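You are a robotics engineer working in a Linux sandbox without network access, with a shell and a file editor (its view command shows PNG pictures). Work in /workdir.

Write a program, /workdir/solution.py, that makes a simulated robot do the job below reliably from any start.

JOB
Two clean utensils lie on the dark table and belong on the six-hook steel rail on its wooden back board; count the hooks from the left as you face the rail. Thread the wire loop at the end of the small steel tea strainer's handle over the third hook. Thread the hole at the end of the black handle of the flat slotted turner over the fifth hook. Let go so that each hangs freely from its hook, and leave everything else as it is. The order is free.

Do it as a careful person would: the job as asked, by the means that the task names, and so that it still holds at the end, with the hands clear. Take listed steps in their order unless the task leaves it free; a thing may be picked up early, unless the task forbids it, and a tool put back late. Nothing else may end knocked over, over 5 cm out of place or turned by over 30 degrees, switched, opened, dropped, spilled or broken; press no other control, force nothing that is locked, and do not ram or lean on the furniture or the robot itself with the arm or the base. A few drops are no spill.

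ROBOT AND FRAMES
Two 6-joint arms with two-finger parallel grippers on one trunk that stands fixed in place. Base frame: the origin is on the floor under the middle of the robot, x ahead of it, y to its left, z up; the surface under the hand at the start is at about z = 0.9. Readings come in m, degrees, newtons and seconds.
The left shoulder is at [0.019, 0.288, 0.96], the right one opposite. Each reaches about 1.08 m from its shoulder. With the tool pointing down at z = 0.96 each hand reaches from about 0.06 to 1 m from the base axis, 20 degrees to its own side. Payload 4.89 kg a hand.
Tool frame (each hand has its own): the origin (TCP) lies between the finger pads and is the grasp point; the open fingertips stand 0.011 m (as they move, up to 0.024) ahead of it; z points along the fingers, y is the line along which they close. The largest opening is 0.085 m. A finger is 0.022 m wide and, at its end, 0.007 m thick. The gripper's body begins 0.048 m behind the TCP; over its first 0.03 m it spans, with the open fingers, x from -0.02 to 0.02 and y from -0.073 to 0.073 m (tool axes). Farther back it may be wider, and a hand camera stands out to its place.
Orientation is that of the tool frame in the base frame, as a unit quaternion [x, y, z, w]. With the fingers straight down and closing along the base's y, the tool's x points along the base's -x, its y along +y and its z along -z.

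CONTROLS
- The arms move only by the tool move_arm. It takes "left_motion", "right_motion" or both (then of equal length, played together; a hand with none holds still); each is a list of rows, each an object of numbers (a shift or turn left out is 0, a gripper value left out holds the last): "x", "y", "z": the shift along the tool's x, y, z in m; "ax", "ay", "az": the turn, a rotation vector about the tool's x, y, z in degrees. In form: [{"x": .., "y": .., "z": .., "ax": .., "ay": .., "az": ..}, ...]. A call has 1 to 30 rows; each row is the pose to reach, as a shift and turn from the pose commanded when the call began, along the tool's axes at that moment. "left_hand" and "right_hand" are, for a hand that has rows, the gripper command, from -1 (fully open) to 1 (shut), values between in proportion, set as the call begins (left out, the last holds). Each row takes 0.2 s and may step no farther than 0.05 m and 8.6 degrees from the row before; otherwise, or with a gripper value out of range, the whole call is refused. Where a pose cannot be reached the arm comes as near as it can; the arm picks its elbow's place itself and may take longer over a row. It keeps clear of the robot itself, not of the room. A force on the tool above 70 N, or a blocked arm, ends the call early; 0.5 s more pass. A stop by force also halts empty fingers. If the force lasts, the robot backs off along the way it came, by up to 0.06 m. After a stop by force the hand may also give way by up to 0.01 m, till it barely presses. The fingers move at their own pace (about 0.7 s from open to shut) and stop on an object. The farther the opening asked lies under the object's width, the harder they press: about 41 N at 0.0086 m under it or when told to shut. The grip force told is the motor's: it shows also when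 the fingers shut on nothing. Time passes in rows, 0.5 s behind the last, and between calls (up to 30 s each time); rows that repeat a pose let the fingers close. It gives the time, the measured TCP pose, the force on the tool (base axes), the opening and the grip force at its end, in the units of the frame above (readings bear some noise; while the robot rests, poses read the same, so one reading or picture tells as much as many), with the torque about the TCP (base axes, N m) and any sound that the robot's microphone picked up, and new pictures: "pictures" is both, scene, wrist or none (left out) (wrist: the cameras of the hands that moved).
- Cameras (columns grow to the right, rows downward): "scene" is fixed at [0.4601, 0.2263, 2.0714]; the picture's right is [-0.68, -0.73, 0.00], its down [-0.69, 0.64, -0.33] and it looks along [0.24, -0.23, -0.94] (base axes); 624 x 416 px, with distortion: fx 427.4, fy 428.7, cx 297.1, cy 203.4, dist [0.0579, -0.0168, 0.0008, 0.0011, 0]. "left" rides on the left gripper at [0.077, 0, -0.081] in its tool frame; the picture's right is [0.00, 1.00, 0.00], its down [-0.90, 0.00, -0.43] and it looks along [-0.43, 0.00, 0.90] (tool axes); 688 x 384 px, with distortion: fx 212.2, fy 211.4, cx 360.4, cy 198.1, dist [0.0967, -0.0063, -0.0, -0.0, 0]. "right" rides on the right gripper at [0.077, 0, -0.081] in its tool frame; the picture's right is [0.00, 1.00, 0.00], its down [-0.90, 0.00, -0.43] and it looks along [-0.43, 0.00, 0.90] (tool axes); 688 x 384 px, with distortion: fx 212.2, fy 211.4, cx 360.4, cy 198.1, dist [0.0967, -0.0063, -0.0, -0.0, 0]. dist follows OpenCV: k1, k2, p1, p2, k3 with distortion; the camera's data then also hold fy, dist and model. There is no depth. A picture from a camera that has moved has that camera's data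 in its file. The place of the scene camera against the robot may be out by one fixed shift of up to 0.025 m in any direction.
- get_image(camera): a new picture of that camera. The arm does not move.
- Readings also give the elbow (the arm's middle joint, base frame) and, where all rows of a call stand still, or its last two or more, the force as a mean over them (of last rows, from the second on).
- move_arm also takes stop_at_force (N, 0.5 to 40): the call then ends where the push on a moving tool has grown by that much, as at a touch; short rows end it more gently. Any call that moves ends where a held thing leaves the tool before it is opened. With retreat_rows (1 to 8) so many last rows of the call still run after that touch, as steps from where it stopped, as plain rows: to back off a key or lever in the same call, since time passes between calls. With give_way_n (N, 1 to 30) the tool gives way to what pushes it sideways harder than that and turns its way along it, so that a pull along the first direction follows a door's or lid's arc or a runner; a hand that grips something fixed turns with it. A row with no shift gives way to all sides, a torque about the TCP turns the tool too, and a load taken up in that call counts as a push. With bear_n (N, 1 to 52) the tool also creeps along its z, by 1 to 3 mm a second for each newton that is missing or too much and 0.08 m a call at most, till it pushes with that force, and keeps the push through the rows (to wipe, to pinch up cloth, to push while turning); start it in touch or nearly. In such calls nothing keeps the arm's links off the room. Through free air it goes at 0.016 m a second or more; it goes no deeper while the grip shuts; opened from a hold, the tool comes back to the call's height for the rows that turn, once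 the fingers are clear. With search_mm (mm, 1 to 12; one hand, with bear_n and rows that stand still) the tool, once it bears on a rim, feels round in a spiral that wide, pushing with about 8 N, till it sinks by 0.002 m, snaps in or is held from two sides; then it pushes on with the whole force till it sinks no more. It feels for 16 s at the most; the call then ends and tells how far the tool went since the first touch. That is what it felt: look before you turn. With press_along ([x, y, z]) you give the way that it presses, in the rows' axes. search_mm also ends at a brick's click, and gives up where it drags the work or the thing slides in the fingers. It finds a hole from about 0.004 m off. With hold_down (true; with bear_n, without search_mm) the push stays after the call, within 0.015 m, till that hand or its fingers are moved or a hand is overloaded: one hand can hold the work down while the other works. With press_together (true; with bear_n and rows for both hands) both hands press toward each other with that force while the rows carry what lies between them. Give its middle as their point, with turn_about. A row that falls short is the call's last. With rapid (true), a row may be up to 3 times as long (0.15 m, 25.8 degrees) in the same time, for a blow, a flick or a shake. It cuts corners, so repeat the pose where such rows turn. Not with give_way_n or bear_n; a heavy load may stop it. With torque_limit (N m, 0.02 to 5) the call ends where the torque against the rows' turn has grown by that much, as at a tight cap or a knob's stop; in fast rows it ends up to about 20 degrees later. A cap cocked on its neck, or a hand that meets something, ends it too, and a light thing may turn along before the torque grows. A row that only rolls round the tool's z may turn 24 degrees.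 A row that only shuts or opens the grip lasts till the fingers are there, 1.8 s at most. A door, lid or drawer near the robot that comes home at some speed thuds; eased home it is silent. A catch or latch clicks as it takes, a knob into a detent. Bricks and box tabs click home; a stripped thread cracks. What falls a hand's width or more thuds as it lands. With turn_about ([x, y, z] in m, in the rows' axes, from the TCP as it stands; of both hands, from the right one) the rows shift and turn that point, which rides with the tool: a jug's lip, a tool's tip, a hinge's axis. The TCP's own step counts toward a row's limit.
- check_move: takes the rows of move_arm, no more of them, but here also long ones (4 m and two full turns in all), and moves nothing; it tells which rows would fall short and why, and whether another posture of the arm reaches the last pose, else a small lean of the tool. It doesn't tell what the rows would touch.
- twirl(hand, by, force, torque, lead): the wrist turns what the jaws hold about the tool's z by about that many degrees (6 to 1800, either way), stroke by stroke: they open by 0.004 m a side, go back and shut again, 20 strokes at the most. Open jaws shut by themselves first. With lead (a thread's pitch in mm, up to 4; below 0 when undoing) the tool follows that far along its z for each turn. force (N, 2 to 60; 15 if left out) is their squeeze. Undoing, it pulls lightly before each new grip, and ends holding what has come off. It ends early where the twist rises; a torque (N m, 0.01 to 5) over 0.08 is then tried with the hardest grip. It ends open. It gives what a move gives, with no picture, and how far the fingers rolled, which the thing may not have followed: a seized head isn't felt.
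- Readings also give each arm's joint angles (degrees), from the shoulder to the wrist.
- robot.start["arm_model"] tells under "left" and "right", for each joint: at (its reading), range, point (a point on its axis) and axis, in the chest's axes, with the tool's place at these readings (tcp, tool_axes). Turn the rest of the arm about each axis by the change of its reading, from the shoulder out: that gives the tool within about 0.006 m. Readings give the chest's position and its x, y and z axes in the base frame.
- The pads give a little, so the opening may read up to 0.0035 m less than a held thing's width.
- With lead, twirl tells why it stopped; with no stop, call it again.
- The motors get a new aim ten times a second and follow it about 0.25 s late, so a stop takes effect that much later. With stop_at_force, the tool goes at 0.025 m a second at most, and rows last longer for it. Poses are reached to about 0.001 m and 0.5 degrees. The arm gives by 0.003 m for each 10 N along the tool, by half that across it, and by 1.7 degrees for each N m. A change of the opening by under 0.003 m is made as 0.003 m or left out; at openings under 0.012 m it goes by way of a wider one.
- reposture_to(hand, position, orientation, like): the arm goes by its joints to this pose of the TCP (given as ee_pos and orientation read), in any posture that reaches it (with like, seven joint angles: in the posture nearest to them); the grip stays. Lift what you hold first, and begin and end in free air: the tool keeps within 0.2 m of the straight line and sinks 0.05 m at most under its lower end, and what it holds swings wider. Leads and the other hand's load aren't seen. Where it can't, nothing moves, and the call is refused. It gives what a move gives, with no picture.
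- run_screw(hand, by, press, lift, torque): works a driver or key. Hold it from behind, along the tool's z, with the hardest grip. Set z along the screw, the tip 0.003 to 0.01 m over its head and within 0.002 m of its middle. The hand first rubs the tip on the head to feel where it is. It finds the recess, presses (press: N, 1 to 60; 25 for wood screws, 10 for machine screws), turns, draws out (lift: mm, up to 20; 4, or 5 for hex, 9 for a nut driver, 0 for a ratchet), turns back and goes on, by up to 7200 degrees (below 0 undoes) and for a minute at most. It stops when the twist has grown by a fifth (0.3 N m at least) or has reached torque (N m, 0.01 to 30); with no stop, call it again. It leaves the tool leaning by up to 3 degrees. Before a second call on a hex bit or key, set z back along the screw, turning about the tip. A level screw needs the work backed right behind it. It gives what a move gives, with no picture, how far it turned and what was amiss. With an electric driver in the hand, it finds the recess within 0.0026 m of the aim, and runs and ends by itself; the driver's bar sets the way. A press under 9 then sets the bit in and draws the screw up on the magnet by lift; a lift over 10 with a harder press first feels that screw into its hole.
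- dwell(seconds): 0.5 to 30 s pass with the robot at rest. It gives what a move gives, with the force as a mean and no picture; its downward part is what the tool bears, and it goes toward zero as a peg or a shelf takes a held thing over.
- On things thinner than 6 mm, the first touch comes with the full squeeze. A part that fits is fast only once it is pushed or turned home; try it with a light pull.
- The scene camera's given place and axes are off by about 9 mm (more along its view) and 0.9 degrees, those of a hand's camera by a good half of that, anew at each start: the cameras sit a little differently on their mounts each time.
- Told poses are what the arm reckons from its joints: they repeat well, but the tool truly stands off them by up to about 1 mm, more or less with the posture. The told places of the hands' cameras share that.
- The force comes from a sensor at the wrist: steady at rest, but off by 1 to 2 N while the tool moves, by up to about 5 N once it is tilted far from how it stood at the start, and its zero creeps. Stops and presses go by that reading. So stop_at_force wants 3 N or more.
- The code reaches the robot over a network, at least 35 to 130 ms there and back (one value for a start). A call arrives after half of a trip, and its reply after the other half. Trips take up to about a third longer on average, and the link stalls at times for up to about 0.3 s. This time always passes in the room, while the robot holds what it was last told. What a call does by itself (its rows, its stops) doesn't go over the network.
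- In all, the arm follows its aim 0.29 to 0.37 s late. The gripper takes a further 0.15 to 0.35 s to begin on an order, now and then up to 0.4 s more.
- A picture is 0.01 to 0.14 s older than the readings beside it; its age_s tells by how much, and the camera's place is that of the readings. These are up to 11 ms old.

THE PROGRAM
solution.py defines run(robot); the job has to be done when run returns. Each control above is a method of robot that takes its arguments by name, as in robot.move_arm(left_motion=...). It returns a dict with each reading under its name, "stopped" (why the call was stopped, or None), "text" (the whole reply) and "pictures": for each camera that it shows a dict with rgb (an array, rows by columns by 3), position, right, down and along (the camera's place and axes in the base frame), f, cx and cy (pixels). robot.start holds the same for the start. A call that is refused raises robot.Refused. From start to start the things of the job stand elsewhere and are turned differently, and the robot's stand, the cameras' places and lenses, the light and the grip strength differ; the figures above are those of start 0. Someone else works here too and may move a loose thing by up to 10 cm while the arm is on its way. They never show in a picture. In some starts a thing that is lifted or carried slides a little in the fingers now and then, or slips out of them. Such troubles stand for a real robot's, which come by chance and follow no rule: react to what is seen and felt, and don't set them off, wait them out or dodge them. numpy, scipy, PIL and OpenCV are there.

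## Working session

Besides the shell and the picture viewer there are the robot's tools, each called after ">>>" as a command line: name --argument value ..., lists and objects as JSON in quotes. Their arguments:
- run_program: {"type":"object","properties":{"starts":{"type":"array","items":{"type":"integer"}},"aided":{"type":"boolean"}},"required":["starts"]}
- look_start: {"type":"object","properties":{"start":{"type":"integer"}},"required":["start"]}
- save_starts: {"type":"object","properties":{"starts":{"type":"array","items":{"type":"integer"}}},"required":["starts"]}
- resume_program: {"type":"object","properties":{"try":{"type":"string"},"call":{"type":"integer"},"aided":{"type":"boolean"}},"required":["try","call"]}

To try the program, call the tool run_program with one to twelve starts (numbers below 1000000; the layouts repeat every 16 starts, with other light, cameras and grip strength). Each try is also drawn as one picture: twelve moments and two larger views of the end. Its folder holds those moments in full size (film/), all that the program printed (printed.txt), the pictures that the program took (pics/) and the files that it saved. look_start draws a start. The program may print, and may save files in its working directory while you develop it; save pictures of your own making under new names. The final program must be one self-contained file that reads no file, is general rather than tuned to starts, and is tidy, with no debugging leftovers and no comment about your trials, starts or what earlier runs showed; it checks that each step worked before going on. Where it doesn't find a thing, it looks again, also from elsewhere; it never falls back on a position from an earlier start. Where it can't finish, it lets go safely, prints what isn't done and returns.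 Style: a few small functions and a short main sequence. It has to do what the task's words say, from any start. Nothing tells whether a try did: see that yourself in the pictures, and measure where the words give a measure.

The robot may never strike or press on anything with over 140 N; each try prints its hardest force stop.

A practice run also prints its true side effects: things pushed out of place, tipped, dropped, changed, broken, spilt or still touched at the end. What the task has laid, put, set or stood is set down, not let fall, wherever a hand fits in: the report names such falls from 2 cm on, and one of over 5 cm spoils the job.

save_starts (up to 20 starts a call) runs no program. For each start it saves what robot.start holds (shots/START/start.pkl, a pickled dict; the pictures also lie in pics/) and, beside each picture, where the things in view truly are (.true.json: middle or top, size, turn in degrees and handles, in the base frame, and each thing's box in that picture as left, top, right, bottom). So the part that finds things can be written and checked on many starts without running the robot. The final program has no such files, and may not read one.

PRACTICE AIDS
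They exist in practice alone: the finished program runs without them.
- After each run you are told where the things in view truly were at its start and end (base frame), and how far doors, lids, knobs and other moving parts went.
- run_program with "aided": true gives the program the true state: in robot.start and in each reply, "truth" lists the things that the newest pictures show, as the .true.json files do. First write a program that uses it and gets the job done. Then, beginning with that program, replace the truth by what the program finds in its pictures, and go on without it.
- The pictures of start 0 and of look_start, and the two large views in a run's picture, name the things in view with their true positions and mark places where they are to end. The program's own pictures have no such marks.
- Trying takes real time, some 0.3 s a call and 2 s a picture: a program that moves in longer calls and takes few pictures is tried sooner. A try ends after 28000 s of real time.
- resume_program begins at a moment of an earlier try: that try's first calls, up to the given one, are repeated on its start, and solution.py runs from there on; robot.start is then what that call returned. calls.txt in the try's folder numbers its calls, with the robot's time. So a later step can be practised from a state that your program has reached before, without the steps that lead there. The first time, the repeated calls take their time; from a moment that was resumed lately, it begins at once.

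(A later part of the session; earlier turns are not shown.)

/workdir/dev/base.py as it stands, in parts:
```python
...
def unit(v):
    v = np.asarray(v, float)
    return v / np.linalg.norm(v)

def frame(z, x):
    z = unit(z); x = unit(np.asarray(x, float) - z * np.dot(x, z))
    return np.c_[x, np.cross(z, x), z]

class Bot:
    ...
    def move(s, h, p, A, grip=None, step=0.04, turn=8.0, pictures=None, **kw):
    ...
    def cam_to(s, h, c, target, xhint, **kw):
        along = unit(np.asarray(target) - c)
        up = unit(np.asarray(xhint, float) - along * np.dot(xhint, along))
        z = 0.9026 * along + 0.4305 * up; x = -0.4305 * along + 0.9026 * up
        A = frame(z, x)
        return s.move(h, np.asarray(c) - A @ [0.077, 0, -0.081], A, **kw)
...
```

View /workdir/runs/003_start0/film.png

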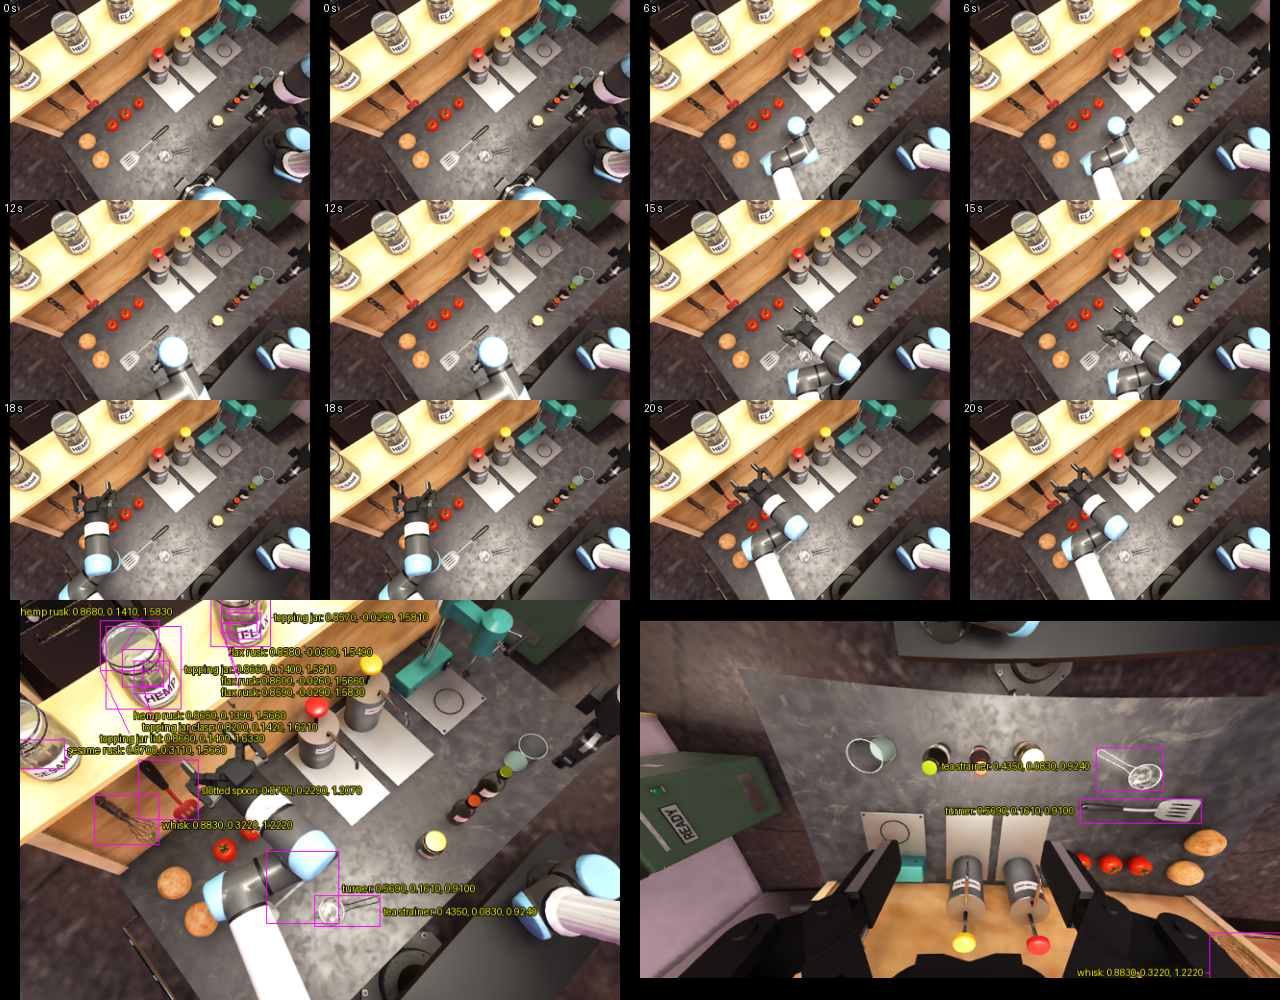

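```bash
cd /workdir && cat > dev/mont.py <<'EOF'
import sys, cv2, numpy as np
# usage: mont.py out cols scale file[:x0,y0,x1,y1][:r] ...
out,cols,sc=sys.argv[1],int(sys.argv[2]),float(sys.argv[3]); ims=[]
for a in sys.argv[4:]:
    p=a.split(':'); im=cv2.imread(p[0])
    if len(p)>1 and p[1]:
        x0,y0,x1,y1=map(int,p[1].split(',')); im=im[y0:y1,x0:x1]
    if len(p)>2: im=im[::-1,::-1]
    ims.append(cv2.resize(im,None,fx=sc,fy=sc,interpolation=cv2.INTER_CUBIC if sc>1 else cv2.INTER_AREA))
H=max(i.shape[0] for i in ims); W=max(i.shape[1] for i in ims); rows=-(-len(ims)//cols)
M=np.zeros((H*rows,W*cols,3),np.uint8)
for k,i in enumerate(ims): M[k//cols*H:k//cols*H+i.shape[0],k%cols*W:k%cols*W+i.shape[1]]=i
cv2.imwrite(out,M)
EOF
P=runs/003_start0/pics; python3 dev/mont.py view/a.png 2 1 $P/002_left.png $P/003_left.png $P/005_left.png $P/006_left.png; python3 dev/mont.py view/b.png 2 1 $P/009_left.png::r $P/010_left.png::r $P/011_left.png::r $P/012_left.png::r
```

```text
(no output)
```

View /workdir/view/a.png

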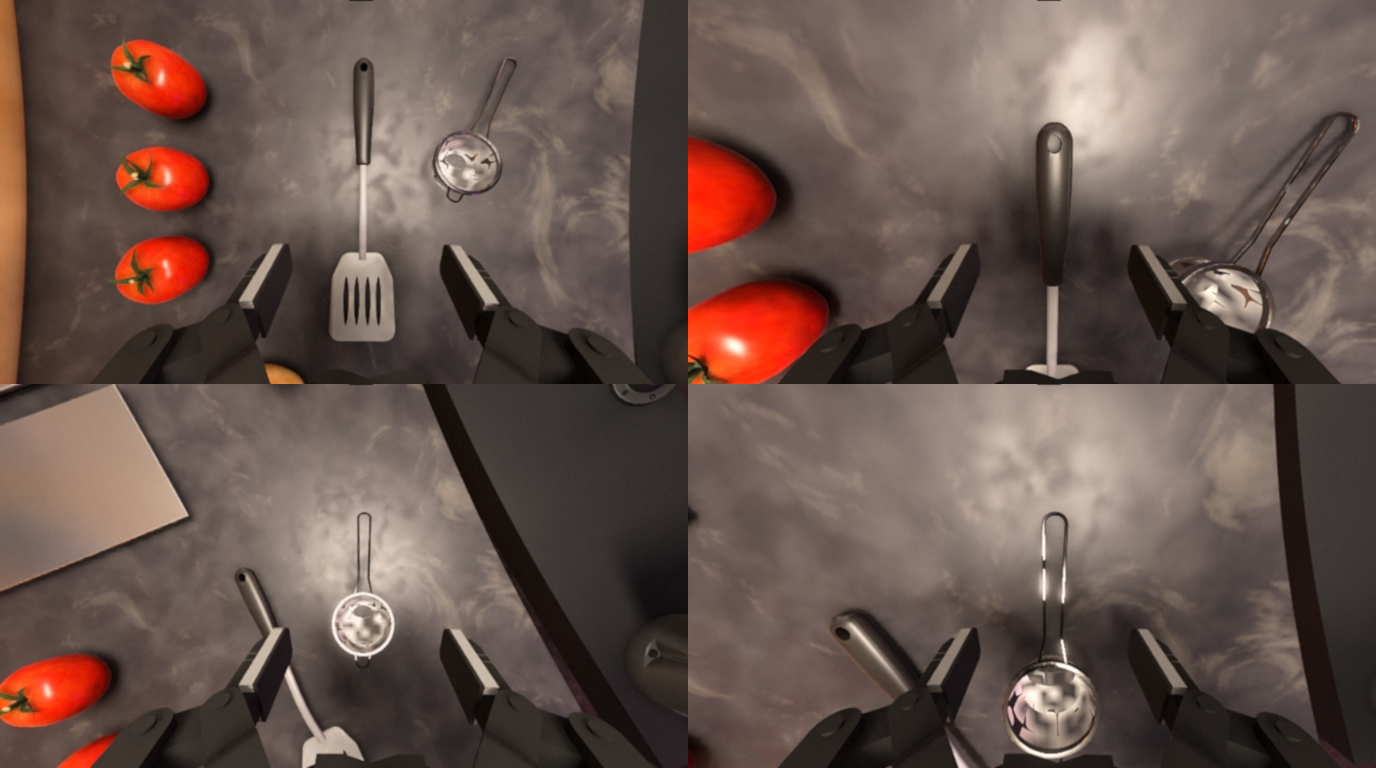

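View /workdir/view/b.png

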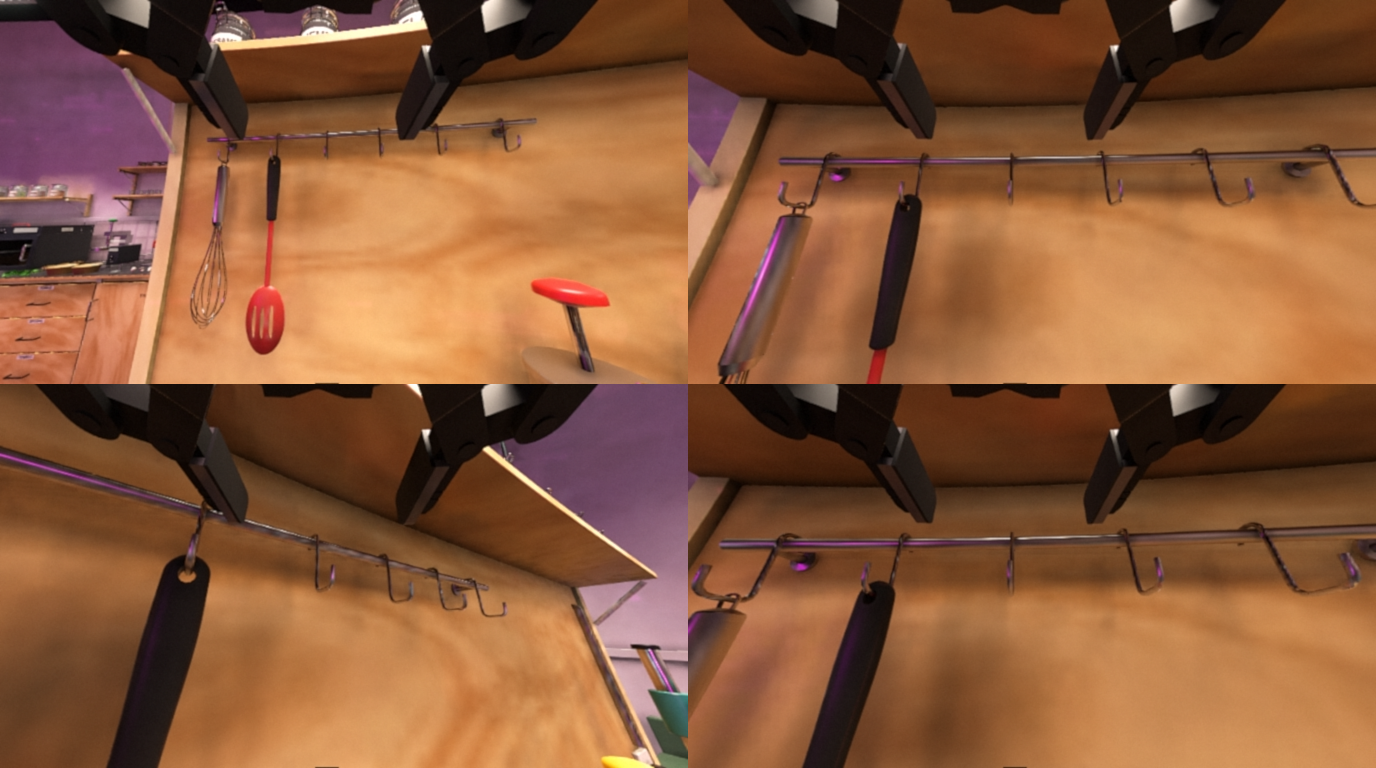

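```bash
cd /workdir && P=runs/003_start0/pics; python3 dev/mont.py view/a.png 2 5 $P/012_left.png:0,160,130,260:r $P/012_left.png:450,160,580,260:r $P/011_left.png:160,140,290,240:r $P/011_left.png:440,140,570,260:r
```

```text
(no output)
```

View /workdir/view/a.png

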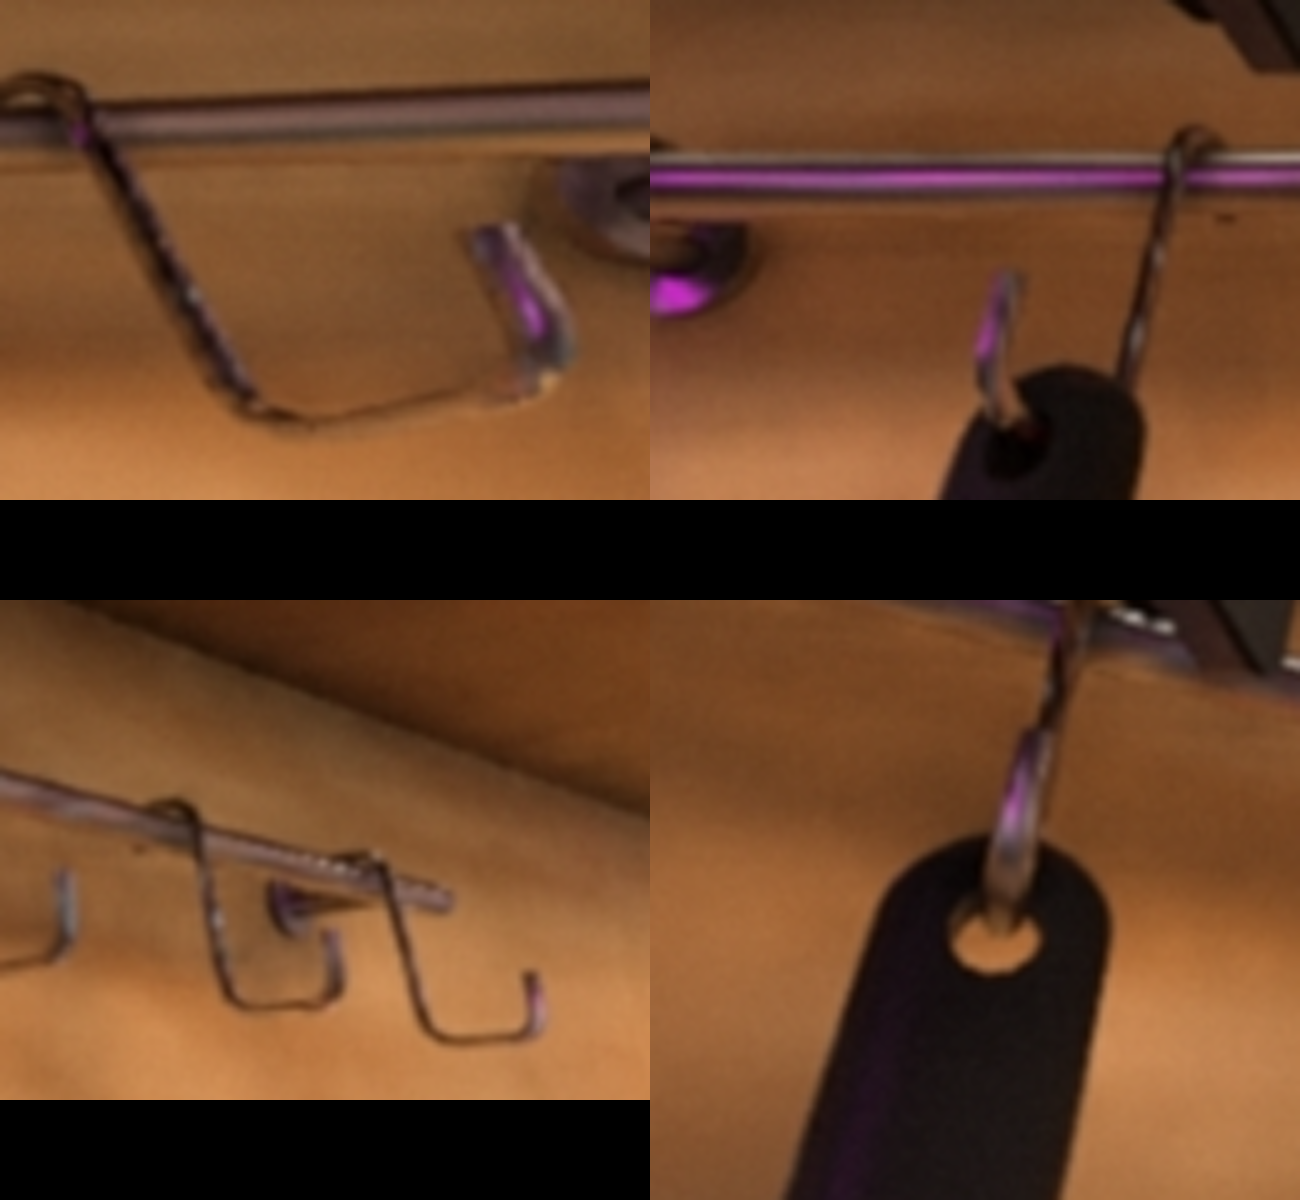

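```bash
cd /workdir && cat > dev/cam.py <<'EOF'
import json, numpy as np, cv2
def load(path):
    d=json.load(open(path+'.json')); d={k:(np.array(v) if isinstance(v,list) else v) for k,v in d.items()}
    d['rgb']=cv2.imread(path+'.png')[...,::-1].copy(); return d
def axes(p):
    A=np.array([p['right'],p['down'],p['along']],float); u,_,v=np.linalg.svd(A); return u@v
def project(p,X):
    c=(np.asarray(X)-p['position'])@axes(p).T
    x,y=c[...,0]/c[...,2],c[...,1]/c[...,2]; k1,k2,p1,p2,k3=p['dist']; r=x*x+y*y; g=1+k1*r+k2*r*r+k3*r**3
    return np.stack([p['f']*(x*g+2*p1*x*y+p2*(r+2*x*x))+p['cx'],p['fy']*(y*g+p1*(r+2*y*y)+2*p2*x*y)+p['cy']],-1)
def ray(p,uv):
    K=np.array([[p['f'],0,p['cx']],[0,p['fy'],p['cy']],[0,0,1]])
    n=cv2.undistortPointsIter(np.array(uv,float).reshape(-1,1,2),K,np.array(p['dist'],float),None,None,(3,50,1e-9)).reshape(-1,2)
    d=np.c_[n,np.ones(len(n))]@axes(p); return d/np.linalg.norm(d,axis=1,keepdims=True)
def rect(p,o,eu,ev,ur,vr,res,grid=0.005):
    u=np.arange(ur[0],ur[1],res); v=np.arange(vr[1],vr[0],-res)
    X=np.asarray(o)+u[None,:,None]*np.asarray(eu)+v[:,None,None]*np.asarray(ev)
    uv=project(p,X).astype(np.float32)
    im=cv2.remap(p['rgb'][...,::-1].copy(),uv[...,0],uv[...,1],cv2.INTER_CUBIC)
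    if grid:
        for a in np.arange(np.ceil(ur[0]/grid),ur[1]/grid):
            for b in np.arange(np.ceil(vr[0]/grid),vr[1]/grid):
                cv2.circle(im,(int(round((a*grid-ur[0])/res)),int(round((vr[1]-b*grid)/res))),3 if a==0 and b==0 else 1,(0,255,0) if a%2==0 and b%2==0 else (255,255,0),-1)
    return im
EOF
cat dev/base.py > solution.py && cat >> solution.py <<'EOF'

def run(robot):
    b = Bot(robot)
    T = {t['name']: t for t in robot.start['truth']}
    h3 = np.array(T['third utensil rail hook']['top']); h5 = np.array(T['fifth utensil rail hook']['top'])
    e = unit(h3 - h5); n = np.cross([0, 0, 1], e); Z = np.array([0, 0, 1.])
    b.move('left', [0.4, 0.35, 1.3], frame([0, 0, -1], [-1, 0, 0]))
    b.move('right', [0.45, -0.2, 1.3], frame([0, 0, -1], [-1, 0, 0]))
    b.cam_to('right', h5 + 0.3 * n - 0.1 * e - 0.05 * Z, h5, [0, 0, -1], grip=1, pictures='wrist')
    for dn, de, dz in ((0.15, -0.1, -0.02), (0.11, -0.09, -0.0), (0.095, -0.05, 0.0), (0.13, 0, 0), (0.11, 0.06, 0)):
        c = h5 + dn * n + de * e + dz * Z
        b.cam_to('right', c, h5 + 0.02 * n + 0.01 * Z, [0, 0, -1], pictures='wrist')
    b.cam_to('right', h5 + 0.3 * n - 0.1 * e - 0.05 * Z, h5, [0, 0, -1])
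    # turner in the left hand
    t = T['turner']; c = np.array(t['centre']); hd = np.array(t['handles'][0]); u = unit((hd - c) * [1, 1, 0])
    g = c + 0.1 * u; g[2] = 0.918
    A = frame([0, 0, -1], u)
    b.move('left', g + 0.1 * Z, A, grip=0)
    b.move('left', g, A, pictures='wrist')
    b.move('left', g, A, grip=1); robot.dwell(seconds=1)
    b.move('left', g + 0.01 * Z, A, pictures='wrist')
    p = np.array([0.55, 0.1, 1.2])
    b.move('left', g + 0.1 * Z, A)
    A = frame([0, 0, -1], [1, -1, 0])
    b.move('left', p, A, pictures='wrist')
    end = p + 0.055 * A[:, 0] - 0.008 * Z
    b.move('right', [0.4, -0.25, 1.25], frame([0.2, 1, 0], [0, 0, -1]))
    b.cam_to('right', end + 0.2 * unit([-1, -1, 0]), end, [0, 0, -1], pictures='both')
    b.cam_to('right', end + 0.2 * unit([0, -1, 0]), end, [0, 0, -1], pictures='both')
    print([t for t in b.last['truth'] if t['name'] == 'turner'])
EOF
```

```text
(no output)
```

>>> run_program --starts '[0]' --aided true

```text
start 0: the program ran to its end; ended at 36 s after 19 calls; force stops 0; side effects: turner is still touched; picture: runs/004_start0/film.png
truly, at the start (base frame, m): tea strainer middle [0.435, 0.083, 0.924], turned 61.0 degrees; third utensil rail hook top [0.874, 0.129, 1.365], turned -92.0 degrees; turner middle [0.569, 0.161, 0.91], turned 88.0 degrees; fifth utensil rail hook top [0.866, -0.071, 1.365], turned -92.0 degrees
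truly, at the end (base frame, m): tea strainer middle [0.435, 0.083, 0.924], turned 61.0 degrees; third utensil rail hook top [0.874, 0.129, 1.365], turned -92.0 degrees; turner middle [0.478, 0.17, 1.184], turned 135.0 degrees; fifth utensil rail hook top [0.866, -0.071, 1.365], turned -92.0 degrees; beet dressing pump knob middle [0.836, -0.18, 1.157], slid to -0.0 (shut 0.0, open 0.04); dressing jar lid middle [0.394, -0.202, 0.984], turned -101.0 degrees; slotted spoon middle [0.879, 0.229, 1.207], turned 170.0 degrees; tomato middle [0.776, 0.13, 0.926]; tomato middle [0.773, 0.03, 0.926]; beet dressing pump middle [0.736, -0.176, 1.003], turned -92.0 degrees; tomato middle [0.78, 0.224, 0.926]; dressing jar middle [0.394, -0.202, 0.944], turned -101.0 degrees; vinegar bottle cap middle [0.399, -0.332, 1.043], turned -85.0 degrees; whisk middle [0.883, 0.322, 1.222], turned 90.0 degrees; vinaigrette pump knob middle [0.828, -0.37, 1.157], slid to -0.0 (shut 0.0, open 0.04); flax rusk middle [0.858, -0.03, 1.549], turned -57.0 degrees
truly, parts that move: beet dressing pump knob slides from 0 (shut) to 40 (open) mm: -0 at the start, -0 to -0 on the way, -0 at the end; vinaigrette pump knob slides from 0 (shut) to 40 (open) mm: -0 at the start, -0 to -0 on the way, -0 at the end; topping jar clasp turns from 0 (shut) to 100 (open) degrees: 0 at the start, 0 to 0 on the way, 0 at the end; topping jar lid turns from 0 (shut) to 125 (open) degrees: -0 at the start, -0 to -0 on the way, -0 at the end; topping jar clasp turns from 0 (shut) to 100 (open) degrees: 0 at the start, 0 to 0 on the way, 0 at the end; topping jar lid turns from 0 (shut) to 125 (open) degrees: -0 at the start, -0 to -0 on the way, -0 at the end; topping jar clasp turns from 0 (shut) to 100 (open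) degrees: 0 at the start, 0 to 0 on the way, 0 at the end; topping jar lid turns from 0 (shut) to 125 (open) degrees: -0 at the start, -0 to -0 on the way, -0 at the end
.4, 25.4, 0.0, 55.2, 143.8, 54.8, -16.4] F [1.8, -0.8, -4.0] T [0.32, -0.24, 0.33] w 0.0 t 9.7
right to [ 0.856  -0.0641  1.4111] err [ 0.0005 -0.0008 -0.0005] 0.37 None [9.3, 29.8, 0.0, 50.4, 149.7, 68.9, -7.4] F [1.3, -1.0, -4.3] T [0.27, -0.35, 0.31] w 0.0 t 11.6
right to [ 0.8387 -0.0699  1.4091] err [ 0.0003  0.0003 -0.    ] 0.55 None [21.4, 31.9, 0.0, 46.6, 146.7, 112.5, 8.9] F [-2.4, -1.2, -5.3] T [-0.03, -0.7, 0.26] w 0.0 t 13.4
right to [ 0.8415 -0.0669  1.4093] err [-0.0013 -0.0019 -0.0006] 4.55 None [28.5, 55.2, 0.0, 2.6, 111.7, 144.5, 30.5] F [-5.9, -1.4, -3.4] T [-0.21, -0.54, 0.61] w 0.0 t 15.2
right to [ 0.6579 -0.1313  1.3658] err [-0.0011  0.0016  0.0001] 0.35 None [13.3, -0.2, 0.0, 97.1, 170.6, 87.4, -0.6] F [-0.4, -0.7, -5.1] T [0.14, -0.56, 0.18] w 0.0 t 17.3
left to [0.5652 0.0611 1.018 ] err [-0.0007 -0.0007 -0.0001] 0.14 None [23.0, 17.3, 0.0, 88.3, 105.8, 89.9, 110.8] F [0.7, 0.1, 0.1] T [-0.02, 0.1, 0.0] w 0.042 t 20.3
left to [0.5652 0.0611 0.918 ] err [0.0005 0.0001 0.0045] 0.18 None [22.8, 22.4, 0.0, 96.3, 118.7, 89.9, 110.6] F [-2.5, 1.8, 11.7] T [0.04, 0.14, -0.02] w 0.0427 t 21.6
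left to [0.5652 0.0611 0.918 ] err [-0.0003 -0.0004  0.0063] 0.14 None [22.9, 22.2, 0.0, 96.3, 118.6, 90.0, 110.7] F [-4.4, 2.9, 25.8] T [0.0, 0.27, 0.04] w 0.0241 t 23.0
left to [0.5652 0.0611 0.928 ] err [-0.0002 -0.0004 -0.0037] 0.09 None [22.9, 22.3, 0.0, 96.2, 118.4, 90.0, 110.7] F [-5.2, 1.1, 18.0] T [-0.15, 0.12, 0.04] w 0.0241 t 25.4
left to [0.5652 0.0611 1.018 ] err [ 0.0004  0.0003 -0.0064] 0.37 None [22.9, 17.9, 0.0, 88.5, 106.0, 90.1, 110.7] F [0.3, 0.2, -1.0] T [-0.1, 0.05, -0.01] w 0.0241 t 26.7
left to [0.55 0.1  1.2 ] err [-0.0015 -0.0005 -0.0005] 0.58 None [20.1, 11.0, 0.0, 69.6, 80.8, 90.2, 155.6] F [0.2, -0.3, -0.9] T [-0.01, -0.03, 0.01] w 0.0241 t 28.5
right to [ 0.4  -0.25  1.25] err [0.0739 0.0351 0.0336] 18.86 None [-28.0, -31.4, 0.0, 128.6, 113.9, 4.7, -71.1] F [3.6, -1.1, -3.6] T [0.36, -0.17, 0.64] w 0.0 t 31.1
right to [ 0.5226 -0.0052  1.2266] err [-0.002   0.0001 -0.0008] 0.33 None [20.8, -4.4, 0.0, 115.7, 173.7, 68.2, -11.3] F [2.3, -0.6, -3.4] T [0.27, -0.12, 0.38] w 0.0 t 33.5
right to [ 0.5889 -0.0326  1.2266] err [ 0.0002  0.0005 -0.0001] 0.17 None [3.8, 7.3, 0.0, 92.1, 107.0, 25.9, -81.5] F [4.9, -0.2, -1.6] T [0.14, 0.28, 0.69] w 0.0 t 36.2
[{'name': 'turner', 'centre': [0.478, 0.17, 1.184], 'size': [0.327, 0.077, 0.019], 'yaw': 135.0, 'tilt': 0, 'foot_top_z': [1.174, 1.195], 'handles': [[0.552, 0.096, 1.184]]}]
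```

```bash
cd /workdir && ls runs/004_start0/pics | grep png | tr '\n' ' '; python3 - <<'EOF'
import sys; sys.path.insert(0,'dev')
from cam import *
import glob
fs=sorted(glob.glob('runs/004_start0/pics/*_right.png'))
h3=np.array([0.874,0.129,1.365]);h5=np.array([0.866,-0.071,1.365]);e=(h3-h5)/np.linalg.norm(h3-h5);n=np.cross([0,0,1],e)
ims=[]
for f in (fs[2],fs[3],fs[4],fs[6]):
    p=load(f[:-4]); ims.append(rect(p,h5,-n,[0,0,1],(-0.04,0.04),(-0.02,0.055),0.00013))
cv2.imwrite('view/a.png',np.vstack([np.hstack(ims[:2]),np.hstack(ims[2:])]))
EOF
```

```text
000_left.png 000_right.png 000_scene.png 003_right.png 005_right.png 006_right.png 007_right.png 009_right.png 010_right.png 014_left.png 018_left.png 020_left.png 023_right.png 023_scene.png 024_right.png 024_scene.png 
```

View /workdir/view/a.png

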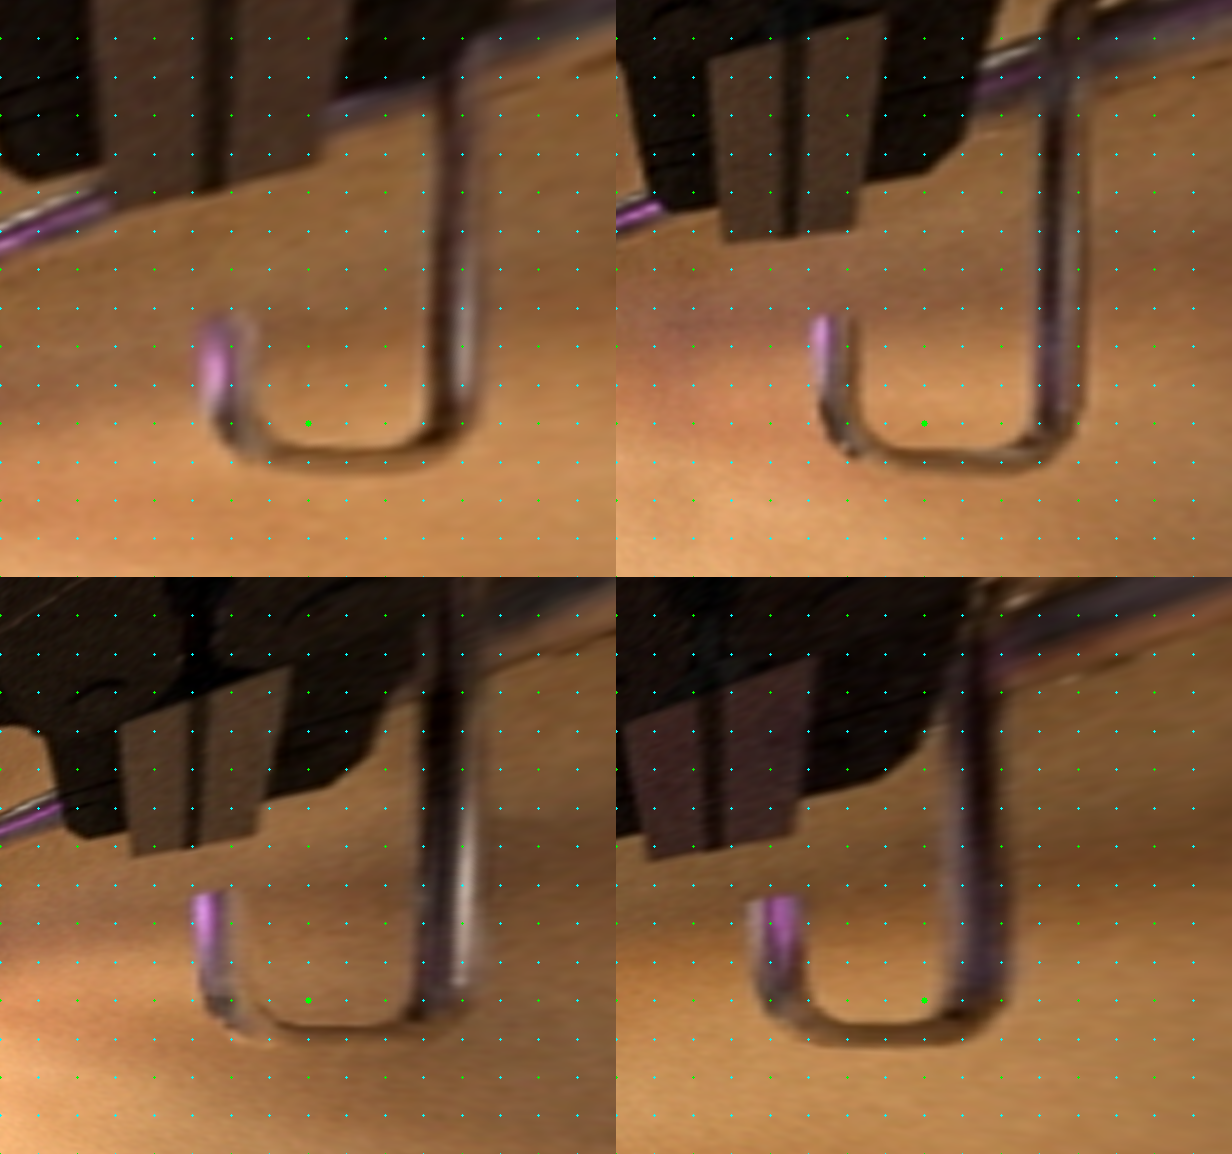

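```bash
cd /workdir && P=runs/004_start0/pics; python3 dev/mont.py view/a.png 2 1 $P/014_left.png $P/020_left.png $P/023_right.png::r $P/024_right.png::r;  python3 dev/mont.py view/b.png 3 4 $P/020_left.png:310,130,420,290 $P/023_right.png:310,130,420,290:r $P/024_right.png:310,130,420,290:r
```

```text
(no output)
```

View /workdir/view/a.png

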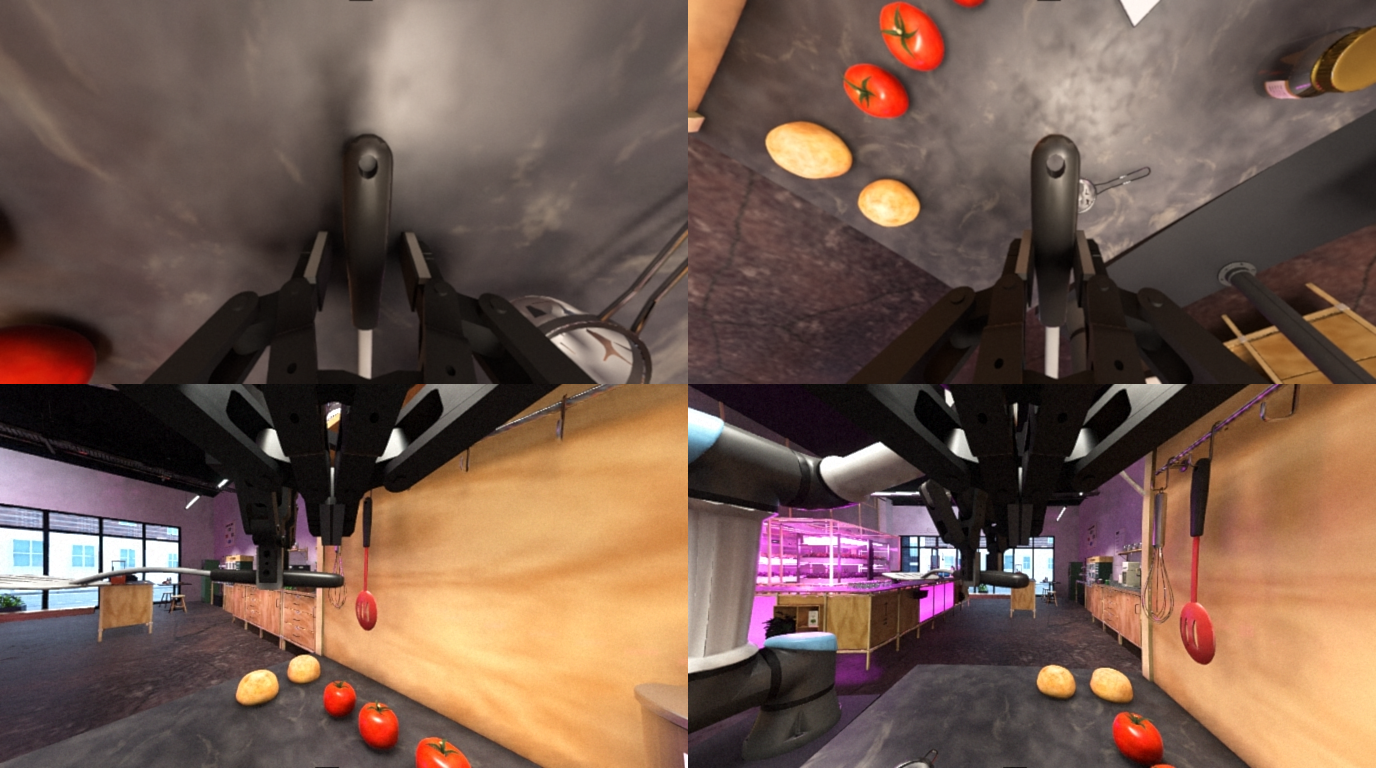

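View /workdir/view/b.png

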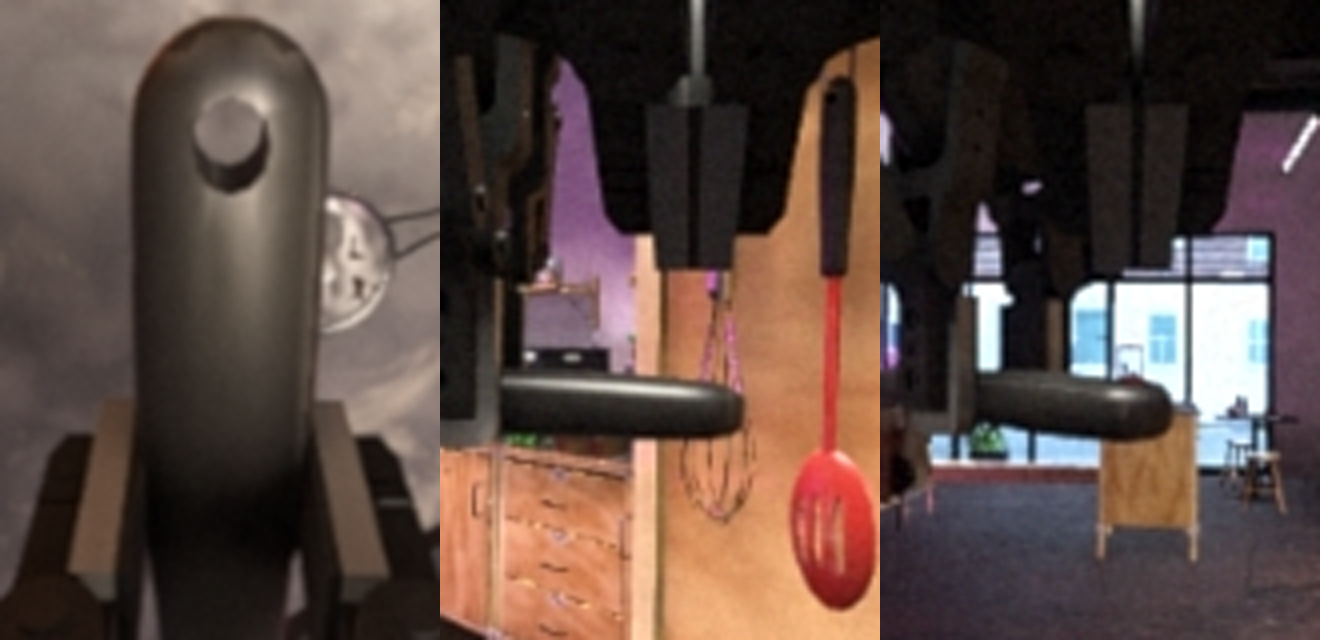

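```bash
cd /workdir && cat > dev/calib.py <<'EOF'
import sys; sys.path.insert(0,'dev')
from cam import *
import glob, itertools
from scipy.spatial.transform import Rotation as Rot
from scipy.optimize import least_squares
np.set_printoptions(precision=2,suppress=True,linewidth=150)
def fix(p,x):
    A=axes(p); q=dict(p); q['position']=p['position']+x[:3]@A
    q['right'],q['down'],q['along']=Rot.from_rotvec(x[3:6]).as_matrix().T@A
    return q
def feats(p):
    g=cv2.cvtColor(p['rgb'],cv2.COLOR_RGB2GRAY); g=cv2.createCLAHE(3,(6,4)).apply(g)
    k,d=cv2.SIFT_create(contrastThreshold=0.015,enable_precise_upscale=True).detectAndCompute(g,None)
    return ray(p,[q.pt for q in k])@axes(p).T,d
def calibrate(ps,verbose=True):
    F=[feats(p) for p in ps]; pairs=[]
    def err(x,i,j,a,b):
        P,Q=fix(ps[i],x),fix(ps[j],x); a=a@axes(P); b=b@axes(Q); t=Q['position']-P['position']
        na,nb=np.cross(t,a),np.cross(t,b)
        return (na*b).sum(1)/np.sqrt((na**2).sum(1)+(nb**2).sum(1))
    for i,j in itertools.combinations(range(len(ps)),2):
        if np.linalg.norm(ps[i]['position']-ps[j]['position'])<0.03: continue
        m=[a for a,b in cv2.BFMatcher().knnMatch(F[i][1],F[j][1],k=2) if a.distance<0.75*b.distance]
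        if not m: continue
        a=F[i][0][[q.queryIdx for q in m]]; b=F[j][0][[q.trainIdx for q in m]]
        ok=(np.abs(err(np.zeros(6),i,j,a,b))<0.05)&(np.linalg.norm(a-b,axis=1)>0.02)
        if ok.sum()>=8: pairs.append((i,j,a[ok],b[ok]))
    x=np.zeros(6)
    for s in (0.01,0.003,0.0015):
        r=least_squares(lambda x:np.concatenate([err(x,*p) for p in pairs]),x,loss='cauchy',f_scale=s,x_scale=0.01); x=r.x
    if verbose:
        print(' '.join(f'{i}-{j}:{len(a)}/{np.median(np.abs(err(x,i,j,a,b)))*212:.2f}' for i,j,a,b in pairs))
        print('shift mm',x[:3]*1000,'rot deg',np.degrees(x[3:]),'sd',np.sqrt(np.diag(np.linalg.inv(r.jac.T@r.jac)))*0.0015*np.r_[[1000]*3,[57.3]*3])
    return x
if __name__=='__main__':
    for pat in sys.argv[1:]:
        calibrate([load(f[:-4]) for f in sorted(glob.glob(pat))])
EOF
python3 dev/calib.py 'runs/003_start0/pics/*_left.png' 'runs/003_start0/pics/00[2-6]_left.png' 'runs/003_start0/pics/0[01][0129]_left.png' 'runs/004_start0/pics/*_right.png'
```

```text
0-1:12/0.10 0-3:15/0.20 1-2:46/0.13 1-3:79/0.13 1-4:48/0.10 2-3:20/0.18 2-4:10/0.14 3-4:29/0.16 5-6:8/0.75 5-8:8/1.83 6-7:13/3.38 6-8:38/0.44 7-8:18/1.10
shift mm [ 0.46 -5.02 -4.72] rot deg [-0.41 -0.41  0.03] sd [0.86 0.83 0.59 0.08 0.05 0.08]
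0-1:46/0.17 0-2:79/0.13 0-3:48/0.12 1-2:20/0.17 1-3:10/0.14 2-3:29/0.16
shift mm [ 1.6  -4.77 -6.17] rot deg [-0.27 -0.48  0.18] sd [1.18 1.59 1.82 0.12 0.06 0.13]
0-1:12/0.21 2-3:8/0.64 2-5:8/1.55 3-4:13/3.03 3-5:38/0.53 4-5:18/0.22
shift mm [-0.03 -5.57 -6.43] rot deg [-0.78  0.34  1.24] sd [0.37 0.68 1.91 0.05 0.11 0.13]
1-2:8/9.29 1-3:9/4.96 2-3:47/0.21 2-4:53/0.18 2-7:13/2.15 3-4:54/0.24 3-5:14/3.90 3-6:11/2.67 3-7:27/0.17 4-5:9/3.85 4-6:12/6.04 4-7:10/2.14 5-6:17/1.10 7-8:50/0.31
shift mm [-5.48 22.49 -2.79] rot deg [ 0.14  1.24 -0.33] sd [0.55 2.1  0.88 0.12 0.24 0.05]
```

```bash
cd /workdir && python3 - <<'EOF'
import sys; sys.path.insert(0,'dev')
from calib import *
x=np.r_[np.array([0.8,-5,-5.2])/1000,np.radians([-0.36,-0.43,0.08])]
h3=np.array([0.874,0.129,1.365]);h5=np.array([0.866,-0.071,1.365]);e=(h3-h5)/np.linalg.norm(h3-h5);n=np.cross([0,0,1],e)
P='runs/003_start0/pics/'
ims=[]
for f,k in (('012_left',-0.1),('011_left',0.0),('010_left',-0.1),('012_left',0.2)):
    p=fix(load(P+f),x); ims.append(rect(p,h5+(0.1+k)*e,-n,[0,0,1],(-0.04,0.08),(-0.02,0.07),0.0002))
cv2.imwrite('view/a.png',np.vstack([np.hstack(ims[:2]),np.hstack(ims[2:])]))
def hit(p,uv,z):
    d=ray(p,[uv])[0]; X=p['position']+d*(z-p['position'][2])/d[2]; return np.round([(X-h5)@n,(X-h5)@e,X[2]],4)
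# shelf edge lines seen from several pictures, in the (n,z) plane
def line(p,uv):
    d=ray(p,[uv])[0]; c=p['position']-h5; return np.array([c@n,p['position'][2]]),np.array([d@n,d[2]])
def cross(ls):
    A=[[-d[1],d[0]] for c,d in ls]; b=[np.dot(a,c) for a,(c,d) in zip(A,ls)]; return np.round(np.linalg.lstsq(np.array(A),np.array(b),rcond=None)[0]*1000,1)
R=lambda u,v:(687-u,383-v)
p9,p10,p11,p12=[fix(load(P+f),x) for f in ('009_left','010_left','011_left','012_left')]
print('shelf front lower edge',cross([line(p9,R(330,42)),line(p11,R(600,160))]))
print('shelf/board corner',cross([line(p9,R(330,94)),line(p10,R(312,106)),line(p12,R(312,103))]))
print('rail',cross([line(p9,R(350,133)),line(p10,R(280,160)),line(p12,R(280,159))]))
s=load('shots/0/pics/000_scene'); print('shelf top front edge',hit(s,(150,150),1.536),hit(s,(300,38),1.536), 'board foot',hit(s,(220,195),0.9), 'table front', hit(s,(480,295),0.9),'left',hit(s,(135,345),0.9))
EOF
```

```text
shelf front lower edge [  70.  1533.9]
shelf/board corner [ -95.8 1551.8]
rail [ -31.9 1424.4]
shelf top front edge [0.08 0.26 1.54] [ 0.07 -0.02  1.54] board foot [-0.06  0.17  0.9 ] table front [ 0.62 -0.19  0.9 ] left [0.12 0.58 0.9 ]
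```

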